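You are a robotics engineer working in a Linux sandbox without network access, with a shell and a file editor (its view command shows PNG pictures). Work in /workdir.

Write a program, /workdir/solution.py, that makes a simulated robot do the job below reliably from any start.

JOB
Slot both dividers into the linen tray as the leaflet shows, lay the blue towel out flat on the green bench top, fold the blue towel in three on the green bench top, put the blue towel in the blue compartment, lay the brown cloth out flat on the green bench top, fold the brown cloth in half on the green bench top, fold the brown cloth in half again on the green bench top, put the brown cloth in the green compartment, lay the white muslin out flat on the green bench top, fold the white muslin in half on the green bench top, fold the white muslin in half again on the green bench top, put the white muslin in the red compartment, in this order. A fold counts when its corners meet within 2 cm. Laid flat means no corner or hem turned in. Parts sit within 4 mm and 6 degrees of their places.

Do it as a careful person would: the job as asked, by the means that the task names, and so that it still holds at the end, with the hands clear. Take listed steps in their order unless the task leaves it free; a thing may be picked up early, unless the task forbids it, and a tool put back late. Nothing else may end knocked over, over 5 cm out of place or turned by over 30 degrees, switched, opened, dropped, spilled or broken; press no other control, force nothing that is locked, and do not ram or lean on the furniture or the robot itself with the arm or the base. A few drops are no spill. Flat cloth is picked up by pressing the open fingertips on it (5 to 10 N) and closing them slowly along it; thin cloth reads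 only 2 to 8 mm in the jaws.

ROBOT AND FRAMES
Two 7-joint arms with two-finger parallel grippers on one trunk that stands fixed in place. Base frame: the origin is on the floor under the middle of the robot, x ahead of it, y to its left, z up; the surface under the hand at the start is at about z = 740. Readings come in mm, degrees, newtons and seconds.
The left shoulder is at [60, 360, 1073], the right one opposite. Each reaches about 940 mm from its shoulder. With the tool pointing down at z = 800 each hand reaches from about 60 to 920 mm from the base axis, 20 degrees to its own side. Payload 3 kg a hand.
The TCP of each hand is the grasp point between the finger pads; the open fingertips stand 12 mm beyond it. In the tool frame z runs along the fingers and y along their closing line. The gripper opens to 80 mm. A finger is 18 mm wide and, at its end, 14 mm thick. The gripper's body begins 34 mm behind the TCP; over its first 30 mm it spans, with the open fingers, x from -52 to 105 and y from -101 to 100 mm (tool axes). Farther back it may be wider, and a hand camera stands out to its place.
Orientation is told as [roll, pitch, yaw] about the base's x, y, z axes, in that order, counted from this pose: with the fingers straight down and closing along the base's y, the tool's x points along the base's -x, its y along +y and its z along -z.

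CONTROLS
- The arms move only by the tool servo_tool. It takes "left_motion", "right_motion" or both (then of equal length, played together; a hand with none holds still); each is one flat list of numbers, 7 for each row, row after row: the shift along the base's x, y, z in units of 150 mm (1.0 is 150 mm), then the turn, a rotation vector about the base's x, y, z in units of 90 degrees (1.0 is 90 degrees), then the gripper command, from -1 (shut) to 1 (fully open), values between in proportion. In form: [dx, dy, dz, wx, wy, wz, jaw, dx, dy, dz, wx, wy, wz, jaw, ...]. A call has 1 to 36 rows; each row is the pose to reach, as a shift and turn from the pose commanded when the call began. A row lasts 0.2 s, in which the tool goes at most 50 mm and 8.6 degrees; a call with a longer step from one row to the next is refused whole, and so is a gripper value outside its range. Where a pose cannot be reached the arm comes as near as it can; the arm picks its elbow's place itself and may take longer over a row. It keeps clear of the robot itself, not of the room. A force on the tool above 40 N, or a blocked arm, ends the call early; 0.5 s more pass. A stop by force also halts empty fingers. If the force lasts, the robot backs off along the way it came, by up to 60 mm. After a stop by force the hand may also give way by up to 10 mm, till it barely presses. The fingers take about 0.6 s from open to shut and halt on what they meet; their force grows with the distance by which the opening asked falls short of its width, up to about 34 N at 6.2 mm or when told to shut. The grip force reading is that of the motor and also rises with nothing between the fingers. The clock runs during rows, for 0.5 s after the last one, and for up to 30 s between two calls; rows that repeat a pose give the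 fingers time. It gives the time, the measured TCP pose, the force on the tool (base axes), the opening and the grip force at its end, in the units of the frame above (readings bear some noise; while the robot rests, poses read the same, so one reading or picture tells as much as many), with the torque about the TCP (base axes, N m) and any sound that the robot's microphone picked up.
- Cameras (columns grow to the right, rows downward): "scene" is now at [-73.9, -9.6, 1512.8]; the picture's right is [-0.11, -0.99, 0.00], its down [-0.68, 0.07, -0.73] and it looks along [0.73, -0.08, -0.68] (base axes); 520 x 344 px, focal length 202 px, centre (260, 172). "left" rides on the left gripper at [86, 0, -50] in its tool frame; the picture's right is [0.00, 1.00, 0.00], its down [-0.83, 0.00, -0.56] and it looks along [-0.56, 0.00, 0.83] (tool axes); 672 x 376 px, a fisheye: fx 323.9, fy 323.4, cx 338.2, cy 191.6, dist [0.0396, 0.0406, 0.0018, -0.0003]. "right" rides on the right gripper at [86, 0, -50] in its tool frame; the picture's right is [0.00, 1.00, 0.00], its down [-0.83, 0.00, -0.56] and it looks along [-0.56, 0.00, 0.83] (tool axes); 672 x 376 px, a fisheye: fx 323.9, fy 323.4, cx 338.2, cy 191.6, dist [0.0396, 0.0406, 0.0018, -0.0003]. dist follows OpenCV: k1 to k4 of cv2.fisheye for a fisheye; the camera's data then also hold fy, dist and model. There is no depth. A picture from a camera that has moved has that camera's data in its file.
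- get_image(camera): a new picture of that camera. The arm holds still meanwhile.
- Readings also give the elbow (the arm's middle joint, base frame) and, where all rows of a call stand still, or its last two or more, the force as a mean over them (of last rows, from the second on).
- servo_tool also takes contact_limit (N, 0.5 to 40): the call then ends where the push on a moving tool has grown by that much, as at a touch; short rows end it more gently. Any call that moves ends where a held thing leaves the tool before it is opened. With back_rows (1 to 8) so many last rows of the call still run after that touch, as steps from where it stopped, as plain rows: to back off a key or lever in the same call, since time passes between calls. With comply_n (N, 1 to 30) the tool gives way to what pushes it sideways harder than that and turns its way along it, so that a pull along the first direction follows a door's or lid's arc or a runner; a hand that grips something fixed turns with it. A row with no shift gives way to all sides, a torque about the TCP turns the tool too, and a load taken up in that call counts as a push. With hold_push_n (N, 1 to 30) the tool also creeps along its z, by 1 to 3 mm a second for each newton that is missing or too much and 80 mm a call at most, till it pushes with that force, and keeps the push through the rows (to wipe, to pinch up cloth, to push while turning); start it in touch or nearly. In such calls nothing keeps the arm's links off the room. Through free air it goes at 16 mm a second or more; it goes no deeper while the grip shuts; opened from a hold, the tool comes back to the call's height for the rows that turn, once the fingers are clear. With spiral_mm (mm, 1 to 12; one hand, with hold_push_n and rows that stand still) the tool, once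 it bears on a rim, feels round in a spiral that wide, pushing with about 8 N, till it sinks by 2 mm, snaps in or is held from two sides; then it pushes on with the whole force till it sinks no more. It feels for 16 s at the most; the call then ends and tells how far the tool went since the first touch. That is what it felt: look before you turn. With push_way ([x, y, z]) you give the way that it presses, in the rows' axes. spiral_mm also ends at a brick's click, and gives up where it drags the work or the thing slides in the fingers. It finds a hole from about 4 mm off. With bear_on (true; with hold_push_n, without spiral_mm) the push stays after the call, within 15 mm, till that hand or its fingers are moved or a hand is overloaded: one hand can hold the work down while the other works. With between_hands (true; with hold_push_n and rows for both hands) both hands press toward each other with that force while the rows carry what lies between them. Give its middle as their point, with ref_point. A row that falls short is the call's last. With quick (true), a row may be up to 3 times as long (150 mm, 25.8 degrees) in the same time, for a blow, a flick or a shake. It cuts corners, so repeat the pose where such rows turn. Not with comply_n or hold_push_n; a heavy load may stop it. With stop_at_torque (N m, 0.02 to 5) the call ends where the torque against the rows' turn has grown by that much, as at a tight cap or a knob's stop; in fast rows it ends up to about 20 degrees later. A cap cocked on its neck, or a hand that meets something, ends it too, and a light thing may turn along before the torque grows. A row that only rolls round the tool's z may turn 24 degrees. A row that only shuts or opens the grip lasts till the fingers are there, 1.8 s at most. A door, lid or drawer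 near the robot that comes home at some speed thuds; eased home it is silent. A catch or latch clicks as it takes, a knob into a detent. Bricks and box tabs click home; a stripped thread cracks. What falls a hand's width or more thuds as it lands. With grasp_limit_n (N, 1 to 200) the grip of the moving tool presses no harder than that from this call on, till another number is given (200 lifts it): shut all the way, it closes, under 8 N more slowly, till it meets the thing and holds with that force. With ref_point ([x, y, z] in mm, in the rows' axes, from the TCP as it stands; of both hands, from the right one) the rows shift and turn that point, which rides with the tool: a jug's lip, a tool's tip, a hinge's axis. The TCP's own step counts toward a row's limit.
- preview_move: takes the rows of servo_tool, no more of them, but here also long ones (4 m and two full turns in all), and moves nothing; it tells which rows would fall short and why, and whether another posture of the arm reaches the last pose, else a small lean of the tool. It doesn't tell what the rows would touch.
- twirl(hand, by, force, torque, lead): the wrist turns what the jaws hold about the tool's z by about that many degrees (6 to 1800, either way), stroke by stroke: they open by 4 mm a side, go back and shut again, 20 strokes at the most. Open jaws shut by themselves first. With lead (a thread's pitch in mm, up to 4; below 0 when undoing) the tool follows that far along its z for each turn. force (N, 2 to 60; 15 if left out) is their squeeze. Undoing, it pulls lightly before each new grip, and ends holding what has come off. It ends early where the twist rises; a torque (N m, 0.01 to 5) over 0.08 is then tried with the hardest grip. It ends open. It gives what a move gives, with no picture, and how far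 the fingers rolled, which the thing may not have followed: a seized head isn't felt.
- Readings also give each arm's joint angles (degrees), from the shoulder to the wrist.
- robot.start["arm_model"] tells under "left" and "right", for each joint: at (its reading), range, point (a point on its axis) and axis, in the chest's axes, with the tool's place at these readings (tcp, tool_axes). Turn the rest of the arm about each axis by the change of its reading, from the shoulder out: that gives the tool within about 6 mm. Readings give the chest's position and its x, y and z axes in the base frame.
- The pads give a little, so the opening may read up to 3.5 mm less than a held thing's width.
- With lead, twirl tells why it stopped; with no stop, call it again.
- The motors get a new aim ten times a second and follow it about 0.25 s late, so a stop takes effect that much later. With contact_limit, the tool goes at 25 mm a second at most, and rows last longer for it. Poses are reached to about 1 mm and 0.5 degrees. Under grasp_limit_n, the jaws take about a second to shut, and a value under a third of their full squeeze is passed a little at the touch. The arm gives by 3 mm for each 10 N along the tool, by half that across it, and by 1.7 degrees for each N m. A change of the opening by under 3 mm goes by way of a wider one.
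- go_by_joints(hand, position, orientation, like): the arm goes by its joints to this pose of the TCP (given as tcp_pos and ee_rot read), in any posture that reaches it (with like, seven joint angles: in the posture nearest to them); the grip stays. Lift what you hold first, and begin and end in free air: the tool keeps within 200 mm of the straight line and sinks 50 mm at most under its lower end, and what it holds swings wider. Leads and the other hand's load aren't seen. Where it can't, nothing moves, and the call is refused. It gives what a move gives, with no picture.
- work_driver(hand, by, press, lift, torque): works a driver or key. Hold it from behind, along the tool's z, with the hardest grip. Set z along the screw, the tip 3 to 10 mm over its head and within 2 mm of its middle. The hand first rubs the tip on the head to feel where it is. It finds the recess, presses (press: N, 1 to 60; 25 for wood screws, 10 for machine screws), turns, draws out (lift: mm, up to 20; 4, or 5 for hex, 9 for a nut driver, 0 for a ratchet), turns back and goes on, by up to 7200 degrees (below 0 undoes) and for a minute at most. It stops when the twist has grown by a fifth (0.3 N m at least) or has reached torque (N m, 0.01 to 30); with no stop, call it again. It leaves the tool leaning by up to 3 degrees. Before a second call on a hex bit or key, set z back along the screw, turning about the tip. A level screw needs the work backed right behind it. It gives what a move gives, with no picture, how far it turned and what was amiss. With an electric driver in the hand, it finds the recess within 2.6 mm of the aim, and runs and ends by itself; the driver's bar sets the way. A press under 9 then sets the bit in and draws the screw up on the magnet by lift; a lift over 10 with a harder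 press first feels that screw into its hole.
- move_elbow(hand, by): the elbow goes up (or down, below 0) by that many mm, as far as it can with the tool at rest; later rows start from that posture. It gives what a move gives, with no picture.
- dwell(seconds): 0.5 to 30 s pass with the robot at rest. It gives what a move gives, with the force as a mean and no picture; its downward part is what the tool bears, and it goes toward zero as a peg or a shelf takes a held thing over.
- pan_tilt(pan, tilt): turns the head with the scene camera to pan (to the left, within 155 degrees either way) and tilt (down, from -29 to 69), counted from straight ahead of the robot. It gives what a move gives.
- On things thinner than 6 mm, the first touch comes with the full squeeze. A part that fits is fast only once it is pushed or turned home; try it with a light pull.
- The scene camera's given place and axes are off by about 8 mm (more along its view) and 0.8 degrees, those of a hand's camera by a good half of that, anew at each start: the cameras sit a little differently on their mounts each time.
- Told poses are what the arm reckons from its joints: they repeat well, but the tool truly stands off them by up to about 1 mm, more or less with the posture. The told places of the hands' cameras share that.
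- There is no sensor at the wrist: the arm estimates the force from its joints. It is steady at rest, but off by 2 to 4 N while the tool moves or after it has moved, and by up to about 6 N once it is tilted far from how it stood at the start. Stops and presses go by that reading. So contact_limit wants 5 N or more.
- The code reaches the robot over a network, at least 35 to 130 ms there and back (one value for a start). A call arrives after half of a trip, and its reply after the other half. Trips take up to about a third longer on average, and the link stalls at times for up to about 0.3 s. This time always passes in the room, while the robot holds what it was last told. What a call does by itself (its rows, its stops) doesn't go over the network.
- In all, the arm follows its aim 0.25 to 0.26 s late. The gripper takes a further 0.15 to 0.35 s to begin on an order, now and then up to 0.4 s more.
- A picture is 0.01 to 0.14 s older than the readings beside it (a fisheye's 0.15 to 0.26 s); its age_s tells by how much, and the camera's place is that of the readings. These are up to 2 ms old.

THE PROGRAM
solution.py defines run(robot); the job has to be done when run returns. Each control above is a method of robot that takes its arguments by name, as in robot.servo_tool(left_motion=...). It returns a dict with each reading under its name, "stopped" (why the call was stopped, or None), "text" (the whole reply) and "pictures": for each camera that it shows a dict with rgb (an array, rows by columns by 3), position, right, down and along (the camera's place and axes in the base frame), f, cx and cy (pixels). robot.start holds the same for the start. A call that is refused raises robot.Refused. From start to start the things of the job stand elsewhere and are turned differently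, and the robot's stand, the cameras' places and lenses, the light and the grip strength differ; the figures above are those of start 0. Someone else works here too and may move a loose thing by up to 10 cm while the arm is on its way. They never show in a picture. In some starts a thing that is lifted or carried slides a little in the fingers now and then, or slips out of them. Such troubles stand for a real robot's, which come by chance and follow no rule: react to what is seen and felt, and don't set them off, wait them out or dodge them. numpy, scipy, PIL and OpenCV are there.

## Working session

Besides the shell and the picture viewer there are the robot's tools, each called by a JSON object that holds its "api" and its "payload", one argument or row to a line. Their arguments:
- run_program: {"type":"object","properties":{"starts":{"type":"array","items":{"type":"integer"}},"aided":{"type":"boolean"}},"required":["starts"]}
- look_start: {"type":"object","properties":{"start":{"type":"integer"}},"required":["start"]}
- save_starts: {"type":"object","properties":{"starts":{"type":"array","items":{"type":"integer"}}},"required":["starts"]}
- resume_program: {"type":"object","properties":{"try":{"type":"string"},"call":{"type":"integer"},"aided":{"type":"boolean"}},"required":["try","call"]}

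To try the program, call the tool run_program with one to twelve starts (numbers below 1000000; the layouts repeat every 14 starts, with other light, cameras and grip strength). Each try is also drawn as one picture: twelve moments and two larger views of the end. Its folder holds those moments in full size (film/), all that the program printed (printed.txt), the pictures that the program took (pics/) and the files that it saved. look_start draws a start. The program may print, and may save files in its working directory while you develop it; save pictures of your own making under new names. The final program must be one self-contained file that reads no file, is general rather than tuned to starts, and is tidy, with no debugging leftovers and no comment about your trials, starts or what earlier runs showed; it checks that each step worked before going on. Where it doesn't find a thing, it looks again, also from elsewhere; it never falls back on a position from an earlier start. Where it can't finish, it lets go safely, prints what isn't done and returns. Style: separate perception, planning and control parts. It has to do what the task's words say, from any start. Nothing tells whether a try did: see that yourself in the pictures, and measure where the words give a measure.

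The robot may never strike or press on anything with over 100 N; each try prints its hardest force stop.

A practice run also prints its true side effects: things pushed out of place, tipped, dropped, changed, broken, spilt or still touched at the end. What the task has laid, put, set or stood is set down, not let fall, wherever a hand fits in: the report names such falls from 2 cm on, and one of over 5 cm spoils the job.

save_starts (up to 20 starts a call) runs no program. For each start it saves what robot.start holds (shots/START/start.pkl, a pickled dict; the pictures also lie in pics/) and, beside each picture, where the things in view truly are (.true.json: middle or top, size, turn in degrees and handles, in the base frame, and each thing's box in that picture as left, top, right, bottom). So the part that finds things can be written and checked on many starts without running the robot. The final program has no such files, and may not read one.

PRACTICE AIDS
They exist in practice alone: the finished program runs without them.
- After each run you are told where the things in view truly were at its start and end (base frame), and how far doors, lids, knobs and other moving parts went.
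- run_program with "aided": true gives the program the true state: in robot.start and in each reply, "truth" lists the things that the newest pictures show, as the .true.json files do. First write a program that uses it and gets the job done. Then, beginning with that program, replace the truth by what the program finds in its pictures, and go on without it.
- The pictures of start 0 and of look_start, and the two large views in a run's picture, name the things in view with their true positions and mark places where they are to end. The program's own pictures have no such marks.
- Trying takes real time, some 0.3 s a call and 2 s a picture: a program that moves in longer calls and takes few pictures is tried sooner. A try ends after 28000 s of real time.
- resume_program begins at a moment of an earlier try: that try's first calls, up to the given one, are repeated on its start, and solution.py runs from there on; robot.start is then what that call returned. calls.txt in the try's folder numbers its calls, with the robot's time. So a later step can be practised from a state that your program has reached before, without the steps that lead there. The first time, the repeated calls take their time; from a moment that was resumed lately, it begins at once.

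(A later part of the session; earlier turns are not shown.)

```bash
cd /workdir/dev; cat p3a_pose.py p4a_arms.py p5a_job.py
```

```text
# ----------------------------------------------------------------------------------------------
# Planning
# ----------------------------------------------------------------------------------------------

@dataclass(frozen=True, eq=False)
class Pose:
    """A hand's pose and opening.

    At yaw 0 the fingers close along y and the camera is on the robot's side of them. `lean` is
    the level direction in which the fingers point; its length is their angle from the vertical.
    """
    position: np.ndarray
    yaw: float = 0.0
    lean: tuple = (0.0, 0.0)
    opening: float = FULLY_OPEN

    @classmethod
    def from_vector(cls, v):
        return cls(np.array(v[:3]), float(v[3]), np.array(v[4:6]), float(v[6]))

    @classmethod
    def from_axes(cls, position, axes, near_yaw, opening):
        fingers = axes[:, 2]
        lean = unit(fingers[:2]) * np.degrees(np.arccos(np.clip(-fingers[2], -1, 1)))
        upright = rotation([-lean[1], lean[0], 0.0]) @ axes
        yaw = near_yaw + wrap(bearing(-upright[:, 0]) - near_yaw)
        return cls(np.array(position, float), yaw, lean, opening)

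    @property
    def vector(self):
        return np.concatenate([self.position, [self.yaw], self.lean, [self.opening]])

    @property
    def axes(self):
        return rotation([self.lean[1], -self.lean[0], 0]) @ rotation([0, 0, self.yaw]) @ FINGERS_DOWN

    @property
    def xy(self):
        return np.asarray(self.position[:2], float)

    def but(self, **changes):
        return replace(self, **changes)

    def at_z(self, z):
        return self.but(position=at_height(self.position, z))

    def shifted(self, xy=(0.0, 0.0), up=0.0):
        return self.but(position=self.position + np.append(xy, up))


def in_reach(hand, pose, margin=0.0):
    fingers = pose.axes[:, 2]
    to_shoulder = SHOULDER[hand] - pose.position + WRIST_BEHIND_TCP * fingers
    along = to_shoulder @ fingers
    across = np.linalg.norm(to_shoulder - along * fingers)
    return np.hypot(along, across - WRIST_ASIDE) <= WRIST_REACH - margin


def leant_to_reach(hand, pose, direction=None, most=45.0, margin=0.0):
    """The pose with the least extra lean that brings it within reach, or None."""
    direction = unit(pose.xy - SHOULDER[hand][:2] if direction is None else direction)
    for angle in np.arange(0.0, most + 0.1, 2.5):
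        leant = pose.but(lean=pose.lean + angle * direction)
        if in_reach(hand, leant, margin):
            return leant
    return None


def drawn_into_reach(hand, pose):
    """The pose, moved level toward the shoulder as far as need be."""
    step = 5.0 * unit(SHOULDER[hand][:2] - pose.xy)
    moved = (pose.shifted(i * step) for i in range(80))
    return next((p for p in moved if in_reach(hand, p, margin=3.0)), pose)


def jaw_yaw(hand, yaw, liked):
    """Of the yaws that close the fingers along the same line, the usable one nearest `liked`."""
    low, high = YAW_RANGE[hand]
    usable = [y for y in wrap(yaw, 180.0) + np.arange(-180, 361, 180) if low <= y <= high]
    return float(min(usable, key=lambda y: abs(y - liked)))


def camera_pose(place, yaw, tilt):
    """The pose that puts the hand's camera there, looking `tilt` ahead of straight down."""
    pose = Pose(np.zeros(3), yaw, (tilt - CAMERA_SQUINT) * heading(yaw))
    return pose.but(position=np.asarray(place, float) - pose.axes @ CAMERA_IN_TOOL)


def survey_poses(tray, bench):
    """Pairs of poses from which the cameras see the tray and the bench's edges from many sides."""
    left = [((60, -370), 1100, -50, 34), ((100, -270), 1050, 100, 34), ((100, -90), 1050, -75, 34)]
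    right = [((-55, 245), 1030, -80, 34), ((-15, -165), 1040, 90, 29), ((45, 55), 1060, 150, 34)]
    return [{"left": camera_pose(at_height(bench.world(l[0]), l[1]), *l[2:]),
             "right": camera_pose(at_height(tray.world(r[0]), r[1]), *r[2:])}
            for l, r in zip(left[::-1], right)]


def pose_above(xy, height, divider):
    """The right hand's pose for looking straight down, the picture's width along a divider."""
    return camera_pose(at_height(xy, BENCH_Z + height), 90.0 + divider.turn, 5.0)


def pose_beside(tray):
    """The right hand's pose for looking into the tray from over the red compartment's corner."""
    return camera_pose(at_height(tray.world((-130, 160)), BENCH_Z + 330), tray.yaw - 30, 30.0)


def divider_grasp(divider, frame):
    """The right hand's pose for taking a standing divider, or None.

    Where the divider is far, the hand leans across it; the fingers then tip it to their faces.
    """
    yaw = jaw_yaw("right", frame.yaw, 180.0 - divider.turn)
    across = left_of(heading(yaw))
    across *= np.sign(across @ (frame.origin - SHOULDER["right"][:2]))
    grasps = []
    for offset in divider.holds:
        upright = Pose(at_height(frame.origin + offset * heading(yaw), BENCH_Z + 33), yaw, opening=42.0)
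        grasps.append(leant_to_reach("right", upright, across, most=32.5))
    return min(filter(None, grasps), key=lambda grasp: np.linalg.norm(grasp.lean), default=None)


def divider_seat(divider, frame, grasp, tray):
    """The pose in which the divider, taken from `frame` by `grasp`, stands in its slots."""
    yaw = jaw_yaw("right", tray.yaw + divider.turn, grasp.yaw)
    xy = tray.world(divider.place) + (grasp.xy - frame.origin) @ heading(grasp.yaw) * heading(yaw)
    return Pose(at_height(xy, grasp.position[2] + TRAY_FLOOR_Z - BENCH_Z), yaw, opening=0.0)


# ----------------------------------------------------------------------------------------------
# Control
# ----------------------------------------------------------------------------------------------

# Paces, as the most mm and degrees in one row
FAST, BRISK, GENTLE, SLOW = (90.0, 16.0), (46.0, 8.0), (25.0, 6.0), (12.0, 4.0)
ROWS_PER_CALL = 36


class Setback(Exception):
    """A try at a step went wrong; the step may be tried again."""


class GiveUp(Exception):
    """A step cannot be done."""


class Arms:
    """Moves the hands, and keeps their poses and readings."""

    def __init__(self, robot):
        self.robot = robot
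        self.pose = {hand: Pose(np.zeros(3), 70.0, opening=min(robot.start[f"{hand}_grip_width"],
                                                               FULLY_OPEN)) for hand in HANDS}
        self._read(robot.start, self.pose)

    def _read(self, reply, asked):
        self.readings = reply
        for hand, pose in {**self.pose, **asked}.items():
            turn = Rotation.from_euler("xyz", reply[f"{hand}_ee_rot"], degrees=True).as_matrix()
            self.pose[hand] = Pose.from_axes(reply[f"{hand}_tcp_pos"], turn @ FINGERS_DOWN,
                                             pose.yaw, pose.opening)

    def width(self, hand):
        return self.readings[f"{hand}_grip_width"]

    def squeeze(self, hand):
        return self.readings[f"{hand}_finger_force"]

    def _rows(self, paths, pace, settle):
        """The paths cut into rows: an array of rows by hands by pose vectors."""
        last, rows = np.array([self.pose[hand].vector for hand in paths]), []
        for poses in zip(*paths.values()):
            goal = np.array([pose.vector for pose in poses])
            last[:, 6] = goal[:, 6]
            change = goal - last
            shift = np.linalg.norm(change[:, :3], axis=1).max()
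            turn = np.linalg.norm(change[:, 3:6], axis=1).max() * 1.02
            count = max(int(np.ceil(max(shift / pace[0], turn / pace[1]))), 1)
            rows += [last + change * (i + 1) / count for i in range(count)]
            last = goal
        return np.array(rows + [last] * settle)

    def _motion(self, hand, vectors):
        start, numbers = self.pose[hand], []
        for pose in map(Pose.from_vector, vectors):
            turn = Rotation.from_matrix(pose.axes @ start.axes.T).as_rotvec(degrees=True)
            numbers += [*(pose.position - start.position) / 150, *turn / 90,
                        np.clip(2 * pose.opening / FULLY_OPEN - 1, -1, 1)]
        return [float(n) for n in numbers]

    def follow(self, paths, pace=BRISK, settle=0, **options):
        """Lead hands through their lists of poses together. Gives why they stopped, or None."""
        rows = self._rows(paths, pace, settle)
        if pace is FAST:
            options["quick"] = True
        while len(rows):
            turned = np.abs(rows[:, :, 3] - [self.pose[hand].yaw for hand in paths]).max(axis=1)
            count = min([ROWS_PER_CALL, len(rows), *np.flatnonzero(turned > 160)[:1] + 1])
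            part, rows = rows[:count], rows[count:]
            motions = {f"{hand}_motion": self._motion(hand, part[:, i]) for i, hand in enumerate(paths)}
            reply = self.robot.servo_tool(**motions, **options)
            self._read(reply, {hand: Pose.from_vector(part[-1, i]) for i, hand in enumerate(paths)})
            if reply["stopped"]:
                return reply["stopped"]
        return None

    def go(self, paths, pace=BRISK, settle=0):
        """Like follow, for moves that should meet nothing and arrive."""
        stopped = self.follow(paths, pace, settle)
        if stopped:
            raise Setback(stopped)
        for hand, path in paths.items():
            if dist(self.pose[hand].position, path[-1].position) > 12:
                raise Setback(f"the {hand} hand fell short")

    def set_openings(self, openings):
        """Work the fingers where the hands stand; `openings` gives each hand's successive widths."""
        return self.follow({hand: [self.pose[hand].but(opening=w) for w in widths]
                            for hand, widths in openings.items()})

    def shut(self, hands):
        """Shut the fingers hard. Where they stall, easing off a little frees them."""
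        self.set_openings({hand: [0.0] for hand in hands})
        for _ in range(2):
            weak = [hand for hand in hands if self.squeeze(hand) < 15]
            if weak:
                self.set_openings({hand: [self.width(hand) + 1.5, 0.0] for hand in weak})

    def travel(self, goals, height=BENCH_Z + 150):
        """Take empty hands to their goals, going no lower than `height` between them."""
        paths = {}
        for hand, goal in goals.items():
            now = self.pose[hand]
            paths[hand] = [now.at_z(max(now.position[2], height)),
                           goal.at_z(max(goal.position[2], height)), goal]
        useful = [i for i in range(3) if i == 1 or any(
            dist(path[i].position, (self.pose[hand] if i == 0 else path[1]).position) > 1
            for hand, path in paths.items())]
        self.go({hand: [path[i] for i in useful] for hand, path in paths.items()}, FAST, settle=2)

    def let_go(self):
        """Open the hands where they are and raise them."""
        low = {hand: pose for hand, pose in self.pose.items() if pose.position[2] < BENCH_Z + 140}
        self.follow({hand: [pose.shifted(up=3).but(opening=max(pose.opening, 40.0))] * 2
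                     for hand, pose in self.pose.items()})
        if low:
            self.follow({hand: [self.pose[hand].at_z(BENCH_Z + 150)] for hand in low})


class Eyes:
    """Takes the hand cameras' pictures."""

    def __init__(self, robot, arms):
        self.robot, self.arms = robot, arms
        self.cameras = {hand: Camera() for hand in HANDS}

    def view(self, hand):
        picture = self.robot.get_image(camera=hand)["pictures"][hand]
        return View(picture, self.cameras[hand], self.arms.width(hand))

    def views_from(self, poses):
        self.arms.travel({hand: drawn_into_reach(hand, pose) for hand, pose in poses.items()})
        return {hand: self.view(hand) for hand in poses}


# ----------------------------------------------------------------------------------------------
# The job
# ----------------------------------------------------------------------------------------------

class Workplace:
    """The robot, and where the bench and the tray stand."""

    def __init__(self, robot):
        self.arms = Arms(robot)
        self.eyes = Eyes(robot, self.arms)
        self.tray = self.bench = None

    def survey(self):
        """Find the bench and the tray, and learn how the cameras sit on the hands."""
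        for x, aside, tilt in ((600, 0, 20), (520, 120, 28), (600, -120, 20)):
            first = self.eyes.views_from({"left": camera_pose((x, 200 + aside, 1200), 0, tilt),
                                          "right": camera_pose((x, -400 - aside, 1200), 0, tilt)})
            for hand, view in first.items():
                self.eyes.cameras[hand].learn_cast(view)
            tray, bench = spot_tray(first["right"]), spot_bench(first["left"])
            if tray and bench:
                break
        else:
            raise GiveUp("the tray or the bench is not to be seen")
        views = list(first.values())
        for poses in survey_poses(tray, bench):
            views += self.eyes.views_from(poses).values()
        self.tray, self.bench, error = calibrate(views, list(self.eyes.cameras.values()), tray, bench)
        log("survey", self.tray, self.bench, error, [c.mount for c in self.eyes.cameras.values()])  # DEV
        __import__("pickle").dump((self.tray.__dict__, self.bench.__dict__, {h: c.__dict__ for h, c in self.eyes.cameras.items()}), open("cal.pkl", "wb"))  # DEV
        if error > 1.0:
            raise Setback("the views of the tray do not agree")

    def view_from(self, pose):
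        return self.eyes.views_from({"right": pose})["right"]

    def look_at_tray(self, pose):
        """Bring the tray's frame up to date, and give the view."""
        view = self.view_from(pose)
        tray = fit_frame(self.tray, lambda frame, search: match_tray(view, frame, search), 60)
        if tray is None:
            wide = self.view_from(camera_pose(at_height(self.tray.origin, BENCH_Z + 430), 180.0, 5.0))
            self.tray = find_tray(wide) or self.tray
            view = self.view_from(pose)
            tray = fit_frame(self.tray, lambda frame, search: match_tray(view, frame, search), 30)
        self.tray = tray or self.tray
        log("tray", self.tray, truth("linen tray"))  # DEV
        return view


def persist(step, tries, recover):
    """Run a step till it meets no setback."""
    for _ in range(tries):
        try:
            return step()
        except Setback as setback:
            last = setback
            log("SETBACK", setback)  # DEV
            recover()
    raise GiveUp(str(last))


class DividerWork:
    """Takes one divider from the bench and slots it into the tray."""

    def __init__(self, place, divider):
        self.place, self.arms, self.divider = place, place.arms, divider

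    def run(self):
        persist(self.try_once, 5, self.arms.let_go)

    def try_once(self):
        place, divider = self.place, self.divider
        rough = self.search()
        place.look_at_tray(pose_above(place.tray.world(divider.place), 240, divider))
        view = place.view_from(pose_above(rough.origin, 240, divider))
        frame = find_divider(view, divider, place.tray, place.bench)
        log("fine", frame, truth(self.divider.name))  # DEV
        if frame is None:
            raise Setback(f"the {divider.name} is no longer where it was")
        grasp = self.take(frame)
        self.insert(frame, grasp)
        if not sits_in_slots(place.look_at_tray(pose_beside(place.tray)), divider, place.tray):
            raise Setback(f"the {divider.name} does not sit in its slots")
        log("SEATED", truth(divider.name))  # DEV

    def search(self):
        place = self.place
        for local in ((30 + self.divider.turn, 300), (100, 500), (-50, 330), (100, 700)):
            view = place.view_from(pose_above(place.tray.world(local), 380, self.divider))
            rough = spot_divider([view], self.divider, place.tray, place.bench)
            log("rough", rough)  # DEV
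            if rough:
                return rough
        raise Setback(f"the {self.divider.name} is not to be seen standing on the bench")

    def take(self, frame):
        grasp = divider_grasp(self.divider, frame)
        if grasp is None:
            raise GiveUp(f"the {self.divider.name} is out of reach")
        above = grasp.but(position=grasp.position - 50 * grasp.axes[:, 2])
        self.arms.travel({"right": above}, BENCH_Z + 100)
        if self.arms.follow({"right": [grasp]}, GENTLE, settle=1, contact_limit=15):
            raise Setback(f"the fingers came down on something beside the {self.divider.name}")
        self.arms.shut(["right"])
        if not 6 < self.arms.width("right") < 13:
            raise Setback(f"the fingers missed the {self.divider.name}")
        return grasp.but(opening=0.0)

    def insert(self, frame, grasp):
        arms = self.arms
        seat = divider_seat(self.divider, frame, grasp, self.place.tray)
        clear = seat.position[2] + TRAY_RIM_Z - TRAY_FLOOR_Z + 26
        lifted = grasp.but(position=grasp.position - 20 * grasp.axes[:, 2]).at_z(clear)
        arms.go({"right": [lifted, seat.at_z(clear)]}, settle=1)
        arms.go({"right": [seat.at_z(clear - 10)]}, GENTLE, settle=1)

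        def short():
            return arms.pose["right"].position[2] > seat.position[2] + 11

        arms.follow({"right": [seat.shifted(up=-10)]}, SLOW, contact_limit=8)
        log("sunk", arms.pose["right"].position - seat.position)  # DEV
        for width in (4, 8):
            if short():
                arms.follow({"right": [arms.pose["right"]]}, settle=3, hold_push_n=12, spiral_mm=width)
                log("spiral", arms.pose["right"].position - seat.position)  # DEV
        if short():
            self.put_back(grasp, clear)
            raise Setback(f"the {self.divider.name} did not find its slots")
        arms.set_openings({"right": [36.0]})
        arms.go({"right": [arms.pose["right"].shifted(up=60)]})

    def put_back(self, grasp, clear):
        arms = self.arms
        back = grasp.but(lean=(0.0, 0.0), position=grasp.position)
        back = leant_to_reach("right", back) or grasp
        arms.go({"right": [arms.pose["right"].at_z(clear), back.at_z(clear), back.shifted(up=20)]})
        arms.follow({"right": [back.shifted(up=-8)]}, SLOW, contact_limit=8)
```

```bash
cd /workdir/dev; cat harness.py build.sh e_lib.py e_sq.py off.py lg.sh
```

```text
import builtins, time as _time, traceback
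_log = open('log.txt', 'w'); _T = {}; _S = dict(n=0, t=0.0, w=_time.time())
np.set_printoptions(precision=1, suppress=True, linewidth=220)
def log(*a):
    builtins.print(f"[{_S['n']:3d} {_S['t']:5.0f}s w{_time.time()-_S['w']:5.0f}]", *a, file=_log); _log.flush()
def truth(name, key=None):
    t = _T.get(name)
    if t is None: return None
    if key: return np.array(t[key])
    if 'own_corners' in t: return (np.array(t['own_corners']).astype(int).tolist(), t.get('lies_open'), t.get('top_z'))
    return {k: t[k] for k in ('centre', 'yaw', 'tilt') if k in t}
class Spy:
    def __init__(s, r): s._r = r; s.start = r.start; s.Refused = r.Refused; s._t(r.start)
    def _t(s, r):
        tr = r.get('truth')
        if tr is not None:
            for t in (tr['things'] if isinstance(tr, dict) else tr): _T[t['name']] = t
    def __getattr__(s, name):
        f = getattr(s._r, name)
        def g(**k):
            try: r = f(**k)
            except s.Refused as e:
                log('REFUSED', name, e); raise
            _S['n'] += 1; s._t(r)
            if name == 'get_image':
                if _T: builtins.print(_S['n'], k['camera'], __import__('json').dumps({n: t for n, t in _T.items() if 'own_corners' in t or 'divider' in n}), file=_tl); _tl.flush()
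            elif 't' in r:
                _S['t'] = r['t']
                hs = [h for h in HANDS if h + '_motion' in k]
                builtins.print(f"   . {_S['n']:3d} {r['t']:6.1f}", name if name != 'servo_tool' else len(k[hs[0] + '_motion']) // 7, {a: b for a, b in k.items() if 'motion' not in a} or '',
                    *[f"{h[0]}{np.array(r[h+'_tcp_pos'])}{np.array(r[h+'_ee_rot']).round()} F{np.array(r[h+'_ft_force']).round()} w{r[h+'_grip_width']} g{r[h+'_finger_force']:.0f}" for h in hs], ('STOP ' + r['stopped'][:110]) if r['stopped'] else '', file=_log); _log.flush()
            return r
        return g
_tl = open('truth.txt', 'w')
def run(robot):
    try: main(Spy(robot))
    except Exception:
        log(traceback.format_exc()); builtins.print(traceback.format_exc()[-600:])
    log('END')
#!/bin/bash
# build.sh EXPERIMENT.py  -> development build;  build.sh final -> clean file
cd /workdir/dev
if [ "$1" = final ]; then cat p[0-9]*.py | grep -v '# DEV$' > ../solution.py
else (cat p[0-9]*.py | sed 's/^def run(robot)/def main(robot)/'; cat harness.py; cat "$@" </dev/null) > ../solution.py; fi
python3 -m py_compile ../solution.py && wc -l ../solution.py
TOUCH=BENCH_Z+12
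def over(p):
    return p.eyes.views_from({h:camera_pose((640,150*SIDE[h],1220),0,18) for h in HANDS})
def scene(p,name,tag=''):
    p.eyes.robot.get_image(camera='scene'); log(tag,name,truth(name)); return truth(name,'own_corners')
def pinch(p,grips,push=7,above=4):
    a=p.arms
    a.travel({h:g.at_z(BENCH_Z+75) for h,g in grips.items()},BENCH_Z+120)
    a.go({h:[g.at_z(TOUCH+above+0.1*np.linalg.norm(g.lean))] for h,g in grips.items()},GENTLE)
    a.follow({h:[a.pose[h]] for h in grips},settle=2,hold_push_n=push,push_way=[0,0,-1])
    a.shut(list(grips))
    log('pinch',{h:(a.width(h),a.squeeze(h),a.pose[h].position) for h in grips})
    return all(a.width(h)>0.8 for h in grips)
def release(p,hands,op=36):
    a=p.arms
    a.set_openings({h:[op] for h in hands})
    a.go({h:[a.pose[h].shifted(up=70)] for h in hands})
def grip_at(h,xy,yaw,liked,op=32):
    y=jaw_yaw(h,yaw,liked); g=Pose(at_height(xy,TOUCH),y,opening=op)
    d=heading(y); d=d*np.sign(d@(g.xy-SHOULDER[h][:2]))
    r=leant_to_reach(h,g,d,30)
    if r is None:
        y=jaw_yaw(h,bearing(g.xy-SHOULDER[h][:2]),liked); r=leant_to_reach(h,g.but(yaw=y),None,35)
    return r
def both(x,y,sep,z,yaw,lean=0.0):
    out={}
    for h in HANDS:
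        q=Pose(np.array([x,y+SIDE[h]*sep/2,z],float),yaw[h],(lean,0.0),0.0)
        out[h]=leant_to_reach(h,q,None,55) or q
    return out
def path(*steps): return {h:[s[h] for s in steps] for h in steps[0]}
def lay(p,width,length,xend,y=0.0):
    a=p.arms; yaw={'left':-45.0,'right':45.0}
    zt=BENCH_Z+length+50
    sep0=min(dist(a.pose['left'].xy,a.pose['right'].xy),width-60); sep0=max(sep0,width-60)
    a.go(path({h:leant_to_reach(h,a.pose[h].at_z(BENCH_Z+110)) for h in HANDS},both(560,y,sep0,zt,yaw),both(480,y,sep0,zt,yaw)))
    st=a.follow(path(both(480,y,width+10,zt,yaw)),SLOW,contact_limit=5)
    sep=dist(a.pose['left'].xy,a.pose['right'].xy); log('taut',sep,st,[a.width(h) for h in HANDS])
    sep-=8
    a.go(path(both(480,y,sep,BENCH_Z+70,yaw),both(540,y,sep,BENCH_Z+50,yaw),both(xend-60,y,sep,BENCH_Z+35,yaw)),(35,8))
    a.go(path(both(xend,y,sep,TOUCH+7,yaw)),GENTLE)
    release(p,HANDS)
def corner_grip(h,name,k):
    K=truth(name,'own_corners')[:,:2]; c=truth(name,'centre')[:2]
    d=unit(c-K[k])
    return grip_at(h,K[k]+24*d,bearing(d),-45*SIDE[h])
def corner_pair(p,name,i,j):
    K=truth(name,'own_corners')[:,:2]
    if K[i][1]<K[j][1]: i,j=j,i
    return {h:corner_grip(h,name,k) for h,k in zip(HANDS,(i,j))}
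def best_pair(p,name):
    K=truth(name,'own_corners'); best=None
    for i in range(4):
        j=(i+1)%4; g=corner_pair(p,name,i,j)
        if None in g.values() or min(K[i][0],K[j][0])<528: continue
        d=dist(K[i][:2],K[j][:2])
        if d<215: continue
        sc=-max(K[i][2],K[j][2])-sum(np.linalg.norm(x.lean) for x in g.values())/3+abs(K[i][1]-K[j][1])/10
        if best is None or sc>best[0]: best=(sc,g,i,j)
    log('pair',best and best[2:]); return best and best[1]
def trail(p,h,length,x=690,y0=0):
    a=p.arms; s=SIDE[h]; yaw=jaw_yaw(h,0,0)+90*s*0
    def P(y,z): 
        q=Pose(np.array([x,y0+y,z],float),a.pose[h].yaw,(0,0),0.0); return leant_to_reach(h,q,None,70)
    top=BENCH_Z+length+20
    a.go({h:[leant_to_reach(h,a.pose[h].shifted(up=110),None,40),P(s*(length/2+40),top)]},settle=3)
    a.go({h:[P(-s*(length/2-60),TOUCH+30),P(-s*(length/2-20),TOUCH+8)]},(40,8))
    release(p,[h])
def main(robot):
    p=Workplace(robot); p.survey(); a=p.arms
    var=int(abs(robot.start['left_tcp_pos'][0]*10+robot.start['right_tcp_pos'][1]*10))%4
    if var==0: probe(p,robot)
    over(p)
    c=truth('blue towel','centre')
    pinch(p,{'right':grip_at('right',c[:2],0,0,70)},above=12)
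    t=p.tray.world((0,-91)); q=a.pose['right']
    a.go({'right':[q.at_z(1100),q.but(position=at_height(t+[-60,0],1100)),q.but(position=at_height(t+[0,0],820))]}); release(p,['right'],60)
    name='brown cloth'; over(p); log(truth(name))
    for k in range(5):
        g=best_pair(p,name) if k else None
        if not g:
            K=truth(name,'own_corners'); i=2 if k==0 else int(np.argmin(K[:,0]+5*K[:,2])); h='left' if K[i][1]>0 else 'right'
            if pinch(p,{h:corner_grip(h,name,i)}): trail(p,h,375,y0=-30)
            else: release(p,[h])
        elif pinch(p,g): lay(p,265,265,805)
        else: release(p,HANDS)
        over(p); log('LAID',truth(name))
        K=truth(name,'own_corners')
        if truth(name,'lies_open')>0.93 and K[:,2].max()<746: break
    K=K[:,:2]; o=np.argsort(K[:,0]); N=K[o[:2]]; F=K[o[2:]]; N=N[np.argsort(-N[:,1])]; F=F[np.argsort(-F[:,1])]
    log('VAR',var,'sides',[round(dist(K[i],K[(i+1)%4])) for i in range(4)])
    def fold(grips,goals,endlean,hgt=0.33):
        if not pinch(p,grips): log('MISSED')
        scene(p,name,'pinched')
        P={}
        for h in grips:
            s=a.pose[h]; D=goals[h]-s.xy; L=np.linalg.norm(D); P[h]=[]
            for f in np.linspace(0,1,13)[1:]:
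                q=s.but(position=at_height(s.xy+D*(1-np.cos(np.pi*f))/2,TOUCH+12*f+hgt*L*np.sin(np.pi*f)),lean=np.array(s.lean)*(1-f)-unit(D)*endlean*f)
                P[h].append(leant_to_reach(h,q))
        a.go(P,(30,8)); scene(p,name,'down'); release(p,list(grips)); 
    u=unit(N.mean(0)-F.mean(0)); v=unit(F[0]-F[1])
    if var==3:
        g={'right':grip_at('right',F.mean(0)+27*u,bearing(v),90,30)}; goals={'right':N.mean(0)-18*u}
    else:
        g={h:grip_at(h,F[i]+27*u-SIDE[h]*20*v,bearing(v),90,30) for i,h in enumerate(HANDS)}
        goals={h:N[i]-18*u-SIDE[h]*20*v for i,h in enumerate(HANDS)}
    fold(g,goals,[0,30,15,25][var]); over(p); log('FOLD1',truth(name))
    K=truth(name,'own_corners')[:,:2]; o=np.argsort(-K[:,1]); Lc=K[o[:2]].mean(0); Rc=K[o[2:]].mean(0)
    w=unit(Rc-Lc); n=left_of(w); n=n*np.sign(n[0])
    op,ins,mid=[(30,27,62),(50,36,62),(44,22,62),(40,32,40)][var]
    fold({'right':grip_at('right',Lc+mid*n+ins*w,bearing(n),0,op)},{'right':Rc+mid*n-(ins-9)*w},[20,20,20,20][var]); over(p); log('FOLD2',truth(name))
    K=truth(name,'own_corners')[:,:2]; c=truth(name,'centre')[:2]
    g=[grip_at('right',c,0,0,70),grip_at('right',c,90,90,70),grip_at('right',K.mean(0)+38*unit(c-K.mean(0)),bearing(c-K.mean(0)),45,50),grip_at('right',c,45,45,80)][var]
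    pinch(p,{'right':g},push=10,above=14); q=a.pose['right']; scene(p,name,'pinched')
    a.go({'right':[q.shifted(up=130)]},GENTLE); scene(p,name,'lifted'); p.eyes.view('left'); 
    t=p.tray.world((91.5,91.5))+q.xy-c
    a.go({'right':[q.but(position=at_height(t,890)),q.but(position=at_height(t,TOUCH+18))]},(35,8)); scene(p,name,'in')
    release(p,['right'],50); p.view_from(pose_above(p.tray.world((60,60)),260,DIVIDERS[0])); log('STOWED',truth(name),p.tray.world((91.5,91.5)))
def probe(p,robot):
    a=p.arms; why=""
    # clearance probe
    a.travel(both(650,0,400,900,{'left':0.,'right':0.}))
    for yl,yr in ((0,0),(-45,45),(45,-45),(-80,90),(90,90),(90,-90),(135,45),(180,180)):
      for ang in (90,30):
        lo,hi=60,340
        for _ in range(5):
            m=(lo+hi)/2; d=heading(ang)*m/2
            G={h:[Pose(at_height(np.array([650,0])+SIDE[h]*np.array([0,200]),900),float(y),opening=32),Pose(at_height(np.array([650,0])+SIDE[h]*heading(ang)*200,790),float(y),opening=32),Pose(at_height(np.array([650,0])+SIDE[h]*d,790),float(y),opening=32)] for h,y in zip(HANDS,(yl,yr))}
            G={h:[x[0].but(yaw=x[0].yaw/2)]+x for h,x in G.items()}
            r=robot._r.preview_move(**{h+'_motion':a._motion(h,[x.vector for x in G[h]]) for h in HANDS})
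            if 'every row is in reach' in r['text']: hi=m
            else: lo=m; why=r['text']
        log('CLEAR',yl,yr,ang,hi,why[:260].replace('\n',' '))
import json,glob,os,pickle,sys,time
from PIL import Image
def load(*parts):
    for p in parts: exec(compile(open(f'/workdir/dev/{p}.py').read(),p,'exec'),globals())
def pic(path):
    d=json.load(open(path[:-4]+'.json')); import numpy as np
    d={k:(np.array(v) if isinstance(v,list) else v) for k,v in d.items()}
    d['rgb']=np.array(Image.open(path).convert('RGB')); return d
def true_start(i):
    T={}
    for c in ['scene','left','right']:
        for t in json.load(open(f'/workdir/shots/{i%14}/pics/000_{c}.true.json'))['things']: T[t['name']]=t
    return T
def save(path,im):
    import numpy as np
    Image.fromarray(np.clip(im,0,255).astype('uint8')).save(path)
#!/bin/bash
# lg.sh rundir [width] : log lines without call lines
grep -v '^ ' $1/log.txt | sed -e 's/Frame(origin=array(//g; s/np.float64//g; s/array//g; s/\(\.[0-9][0-9]\)[0-9]*/\1/g' | cut -c1-${2:-170}
```

```bash
cd /workdir/dev; cat p2b_tray.py; cat ../shots/0/pics/000_scene.true.json | head -c 5000; ls ../runs/011_start2 ../runs/011_start2/pics
```

```text
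# The tray's frame: x runs from the red compartment to the green one, the blue one lies at -y.
PATCHES = {"red patch": (-PATCH_FAR, -PATCH_NEAR, PATCH_NEAR, PATCH_FAR),
           "green patch": (PATCH_NEAR, PATCH_FAR, PATCH_NEAR, PATCH_FAR),
           "blue patch": (-PATCH_FAR, PATCH_FAR, -PATCH_FAR, -PATCH_NEAR)}


def spot_tray(view):
    """The tray's rough frame from two neighbouring floor patches, or None."""
    grid = Grid(400, 1200, -1000, 700, 4.0)
    points = grid.points(TRAY_FLOOR_Z)
    middles = {}
    for name, (x0, x1, y0, y1) in PATCHES.items():
        least = 0.4 * (x1 - x0) * (y1 - y0) / grid.step ** 2
        parts = blobs(opened(view.coloured(points, name, 0.2), 3), least)
        middles[name] = [grid.xy[part].mean(axis=0) for part in parts]
    for other, direction in (("green patch", 0.0), ("blue patch", -63.4)):
        apart = COMPARTMENT_MIDDLE * (2.0 if other == "green patch" else np.sqrt(5.0))
        for red, middle in itertools.product(middles["red patch"], middles[other]):
            if abs(dist(red, middle) - apart) < 30:
                turned = Frame(red, bearing(middle - red) - direction)
                return Frame(turned.world([COMPARTMENT_MIDDLE, -COMPARTMENT_MIDDLE]), turned.yaw)
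    return None


def match_tray(view, tray, search):
    eye = tray.local(view.position)
    wall_share = (TRAY_RIM_Z - TRAY_FLOOR_Z) / (view.position[2] - TRAY_FLOOR_Z)
    matches = []
    for name, box in PATCHES.items():
        local, normals = along_edges(box_edges(*box), 9.0)
        beyond = local + 2.0 * normals
        clear = np.abs(beyond + wall_share * (eye - beyond)).max(axis=1) < TRAY_INNER_HALF
        matches.append(EdgeMatch(view, tray, TRAY_FLOOR_Z, local[clear], normals[clear],
                                 name, "wood", search))
    return matches


def spot_bench(view):
    """The frame at the near left corner of the green top, x pointing away; or None."""
    grid = Grid(350, 950, -500, 900, 3.0)
    parts = blobs(opened(view.coloured(grid.points(BENCH_Z), "bench", 0.085), 3), 4000)
    if not parts:
        return None
    green = grid.xy[parts[0]]

    def corner(yaw):
        turned = Frame(np.zeros(2), yaw)
        local = turned.local(green)
        near, left = np.percentile(local[:, 0], 0.2), np.percentile(local[:, 1], 99.9)
        return np.sum(local[:, 0] < near + 15), Frame(turned.world([near, left]), yaw)

    return max(map(corner, np.arange(-20, 20.1, 0.5)), key=lambda c: c[0])[1]


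def match_bench(view, bench, search):
    local, normals = along_edges([((0, 0), (0, -1100)), ((550, 0), (0, 0))], 12.0)
    near = np.linalg.norm(bench.world(local) - view.position[:2], axis=1) < 550
    return [EdgeMatch(view, bench, BENCH_Z, local[near], normals[near], "bench", "wood", search)]


def calibrate(views, cameras, tray, bench):
    """Fit the cameras' mounts, the tray and the bench to the edges in many views.

    The mounts are written into `cameras`. Also gives the median error in pixels.
    """
    mount_spread = np.tile(Camera.MOUNT_SPREAD, len(cameras))

    def unpack(p):
        for camera, mount in zip(cameras, np.split(p[6:], len(cameras))):
            camera.mount = mount
        return Frame(p[0:2], p[2]), Frame(p[3:5], p[5])

    def errors(p):
        tray, bench = unpack(p)
        return np.concatenate([m.errors(tray) for m in on_tray]
                              + [m.errors(bench) for m in on_bench] + [0.3 * p[6:] / mount_spread])

    p = np.concatenate([tray.origin, [tray.yaw], bench.origin, [bench.yaw]]
                       + [camera.mount for camera in cameras])
    for search in (20.0, 8.0, 3.0):
        tray, bench = unpack(p)
        on_tray = [m for view in views for m in match_tray(view, tray, search)]
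        on_bench = [m for view in views for m in match_bench(view, bench, search)]
        p = robust_fit(errors, p, search / 8)
    return (*unpack(p), float(np.median(np.abs(errors(p)))))


def fit_frame(frame, match, least):
    """Refine a frame by the edges that `match(frame, search)` finds; None if too few agree."""
    for search in (14.0, 14.0, 6.0, 2.5):
        matches, start = match(frame, search), np.append(frame.origin, frame.yaw)

        def errors(p):
            return np.concatenate([m.errors(Frame(p[:2], p[2])) for m in matches]
                                  + [0.2 * (p - start)])

        p = robust_fit(errors, start, search / 6)
        frame = Frame(p[:2], p[2])
    return frame if np.sum(np.abs(errors(p)) < 1.2) >= least else None


def find_tray(view):
    rough = spot_tray(view)
    return rough and fit_frame(rough, lambda frame, search: match_tray(view, frame, search), 60)


def spot_divider(views, divider, tray, bench):
    """The rough frame of a divider that stands on the bench, x along it; or None."""
    grid = Grid(500, 1100, -900, 600, 3.0)
    points = grid.points(BENCH_Z + DIVIDER_HEIGHT / 2)
    on_bench = bench.local(grid.xy)
    wood = (on_bench[..., 0] > 4) & (on_bench[..., 1] < -4) & (on_bench[..., 1] > 4 - BENCH_WIDTH)
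    seen = np.zeros_like(wood)
    for view in views:
        shown = view.sample(points)[1]
        for z in (BENCH_Z, TRAY_RIM_Z):
            shown &= np.abs(tray.local(view.slid_to(points, z))).max(axis=-1) > TRAY_HALF + 4
        wood &= view.coloured(points, "wood", 0.25) | ~shown
        seen |= shown
    wood &= seen
    half, best = divider.length / 2, (0.6, None)
    offsets = Grid.around((0, 0), 3 * (half // 3 + 14) + 1.5, 3.0).xy + 1.5
    for yaw in np.arange(-90, 90, 2.0):
        along, across = np.abs(np.moveaxis(Frame(np.zeros(2), yaw).local(offsets), -1, 0))
        core = (along < half) & (across < 3.5)
        flanks = (along < half) & (np.abs(across - 27) < 4)
        ends = (np.abs(along - half - 26) < 10) & (across < 5)
        kernel = core / core.sum() - flanks / flanks.sum() - ends / ends.sum()
        score = cv2.filter2D(wood.astype(np.float32), -1, kernel, borderType=cv2.BORDER_CONSTANT)
        if score.max() > best[0]:
            best = score.max(), Frame(grid.xy[score > score.max() - 0.005].mean(axis=0), yaw)
    return best[1]


def match_divider(view, divider, frame, search):
    """Match the outline of a standing divider: of each face the lower edge if it is in sight."""
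    half, thin = divider.length / 2, DIVIDER_THICKNESS / 2
    eye, matches = frame.local(view.position), []
    for edge in box_edges(-half, half, -thin, thin):
        is_end = dist(*edge) <= DIVIDER_THICKNESS
        local, normals = along_edges([edge], 1.0 if is_end else 6.0)
        keep = np.abs(local[:, 1]) < 3 if is_end else np.abs(local[:, 0]) > 16
        z = BENCH_Z if (eye - local[0]) @ normals[0] > 0 else BENCH_Z + DIVIDER_HEIGHT
        matches.append(EdgeMatch(view, frame, z, local[keep], normals[keep], "wood", "bench", search))
    return matches


def find_divider(view, divider, tray, bench):
    """The exact frame of a standing divider, from a view from above it; or None."""
    rough = spot_divider([view], divider, tray, bench)
    frame = rough and fit_frame(rough, lambda f, search: match_divider(view, divider, f, search),
                                divider.length / 8)
    if frame and any(len(end.local) >= 3 for end in match_divider(view, divider, frame, 2.5)[1::2]):
        return frame
    return None


def sits_in_slots(view, divider, tray):
    """Whether the divider's top edge stands where it should, seen from the red compartment's side."""
    frame = Frame(tray.world(divider.place), tray.yaw + divider.turn)
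    beyond = "green patch" if divider.turn else "blue patch"
    for side in (-1, 1):
        local = np.stack([side * np.linspace(0.15, 0.33, 10) * divider.length,
                          np.full(10, -DIVIDER_THICKNESS / 2)], axis=1)
        match = EdgeMatch(view, frame, TRAY_FLOOR_Z + DIVIDER_HEIGHT, local,
                          np.tile([0.0, -1.0], (10, 1)), "wood", beyond, 7.0)
        if len(match.local) < 6:
            return False
    return True
{"time_s": 0.0, "things": [{"name": "long divider", "centre": [783.0, -336.0, 761.0], "size": [22.0, 354.0, 42.0], "yaw": -92.0, "tilt": 0, "foot_top_z": [740.0, 782.0], "box": [295, 144, 311, 190]}, {"name": "short divider", "centre": [917.0, -207.0, 761.0], "size": [10.0, 171.0, 42.0], "yaw": 4.0, "tilt": 0, "foot_top_z": [740.0, 782.0], "box": [262, 148, 290, 156]}, {"name": "blue towel", "centre": [682.0, -182.0, 758.0], "corners": [[754.0, -91.0, 752.0], [659.0, -80.0, 745.0], [626.0, -293.0, 757.0], [748.0, -283.0, 752.0]], "top_z": 796.0, "own_corners": [[754.0, -91.0, 752.0], [655.0, -137.0, 741.0], [665.0, -208.0, 794.0], [711.0, -249.0, 741.0]], "lies_open": 0.24, "box": [258, 169, 301, 196]}, {"name": "green bench top", "top": [913.0, -195.0, 740.0], "size": [1190.0, 760.0], "yaw": -90.0}, {"name": "blue compartment", "top": [756.0, -666.0, 746.0], "size": [173.0, 356.0], "yaw": -90.0}, {"name": "brown cloth", "centre": [751.0, 73.0, 757.0], "corners": [[825.0, 136.0, 742.0], [641.0, 83.0, 741.0], [671.0, -3.0, 755.0], [829.0, -28.0, 741.0]], "top_z": 804.0, "own_corners": [[823.0, 69.0, 741.0], [734.0, 164.0, 767.0], [641.0, 83.0, 741.0], [829.0, -28.0, 741.0]], "lies_open": 0.35, "box": [212, 165, 251, 190]}, {"name": "green compartment", "top": [847.0, -483.0, 746.0], "size": [173.0, 173.0], "yaw": -90.0},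 {"name": "white muslin", "centre": [728.0, 319.0, 756.0], "corners": [[795.0, 379.0, 751.0], [587.0, 330.0, 741.0], [647.0, 232.0, 757.0], [787.0, 220.0, 741.0]], "top_z": 789.0, "own_corners": [[786.0, 326.0, 741.0], [716.0, 360.0, 741.0], [587.0, 330.0, 741.0], [787.0, 220.0, 741.0]], "lies_open": 0.38, "box": [170, 168, 204, 202]}, {"name": "red compartment", "top": [664.0, -483.0, 746.0], "size": [173.0, 173.0], "yaw": -90.0}, {"name": "linen tray", "centre": [756.0, -575.0, 760.0], "size": [372.0, 372.0, 40.0], "yaw": -90.0, "tilt": 0, "foot_top_z": [740.0, 780.0], "box": [307, 143, 395, 195]}, {"name": "gift box left front ear", "centre": [623.0, -359.0, 581.0], "handles": [[634.0, -382.0, 581.0]], "moves": "turns", "axis": [-1.0, 0.0, 0.0], "pivot": [623.0, -330.0, 581.0], "now": -0.0, "shut_open": [90.0, 0.0], "box": [303, 205, 314, 210]}, {"name": "gift box left side", "centre": [623.0, -257.0, 581.0], "moves": "turns", "axis": [0.0, 1.0, 0.0], "pivot": [649.0, -257.0, 581.0], "now": 0.0, "shut_open": [90.0, 0.0], "box": [278, 206, 304, 212]}]}../runs/011_start2:
cal.pkl
calls.txt
film
film.png
log.txt
pics
printed.txt
solution.py
truth.txt

../runs/011_start2/pics:
000_left.json
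000_left.png
000_right.json
000_right.png
000_scene.json
000_scene.png
002_left.json
002_left.png
003_right.json
003_right.png
005_left.json
005_left.png
006_right.json
006_right.png
010_left.json
010_left.png
011_right.json
011_right.png
013_left.json
013_left.png
014_right.json
014_right.png
017_left.json
017_left.png
018_right.json
018_right.png
029_left.json
029_left.png
031_right.json
031_right.png
```

View /workdir/start0/pics/000_scene.png

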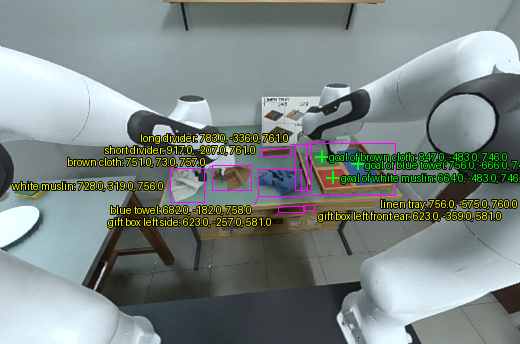

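```bash
cd /workdir; cat dev/mont.py; dev/lg.sh runs/011_start2 250; python3 dev/mont.py v/m.png 2 1 runs/011_start2/pics/017_left.png runs/011_start2/pics/018_right.png runs/011_start2/pics/029_left.png runs/011_start2/pics/031_right.png
```

```text
import sys
from PIL import Image, ImageDraw
# usage: mont.py out cols scale files...
out,cols,sc=sys.argv[1],int(sys.argv[2]),float(sys.argv[3])
fs=sys.argv[4:]
ims=[Image.open(f).convert('RGB') for f in fs]
w=int(max(i.width for i in ims)*sc); h=int(max(i.height for i in ims)*sc)
W=Image.new('RGB',(cols*w,((len(ims)+cols-1)//cols)*h))
for k,im in enumerate(ims):
    im=im.resize((int(im.width*sc),int(im.height*sc)),Image.LANCZOS)
    ImageDraw.Draw(im).text((2,2),fs[k].split('/')[-1][:-4],fill=(255,255,0))
    W.paste(im,((k%cols)*w,(k//cols)*h))
W.save(out)
[ 13    12s w   41] survey [ 755.7, -577.3]), yaw=(-0.14)) [542. , 394.3]), yaw=(-0.13)) 0.19 [([ -4.6,  -4.4, -10.2,   0.2,  -0.1,   0. ,   0. ,  -0.2]), ([ 2.9,  1.3,  7.5, -0.1,  0.5, -0.3, -0.1, -0. ])]
[ 20    23s w  109] pinch {'right': (7.0, 25.3, ([ 672.5, -175. ,  758.6]))}
[ 26    34s w  213] ([[876, 143, 741], [755, 180, 768], [690, 69, 741], [893, -3, 742]], 0.38, 788.0)
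[ 30    40s w  231] pinch {'left': (1.8, 40.4, ([714.4,  73. , 753.3]))}
[ 35    50s w  306] Traceback (most recent call last):
<run_path>.Setback: the left hand fell short

[ 35    50s w  306] END
```

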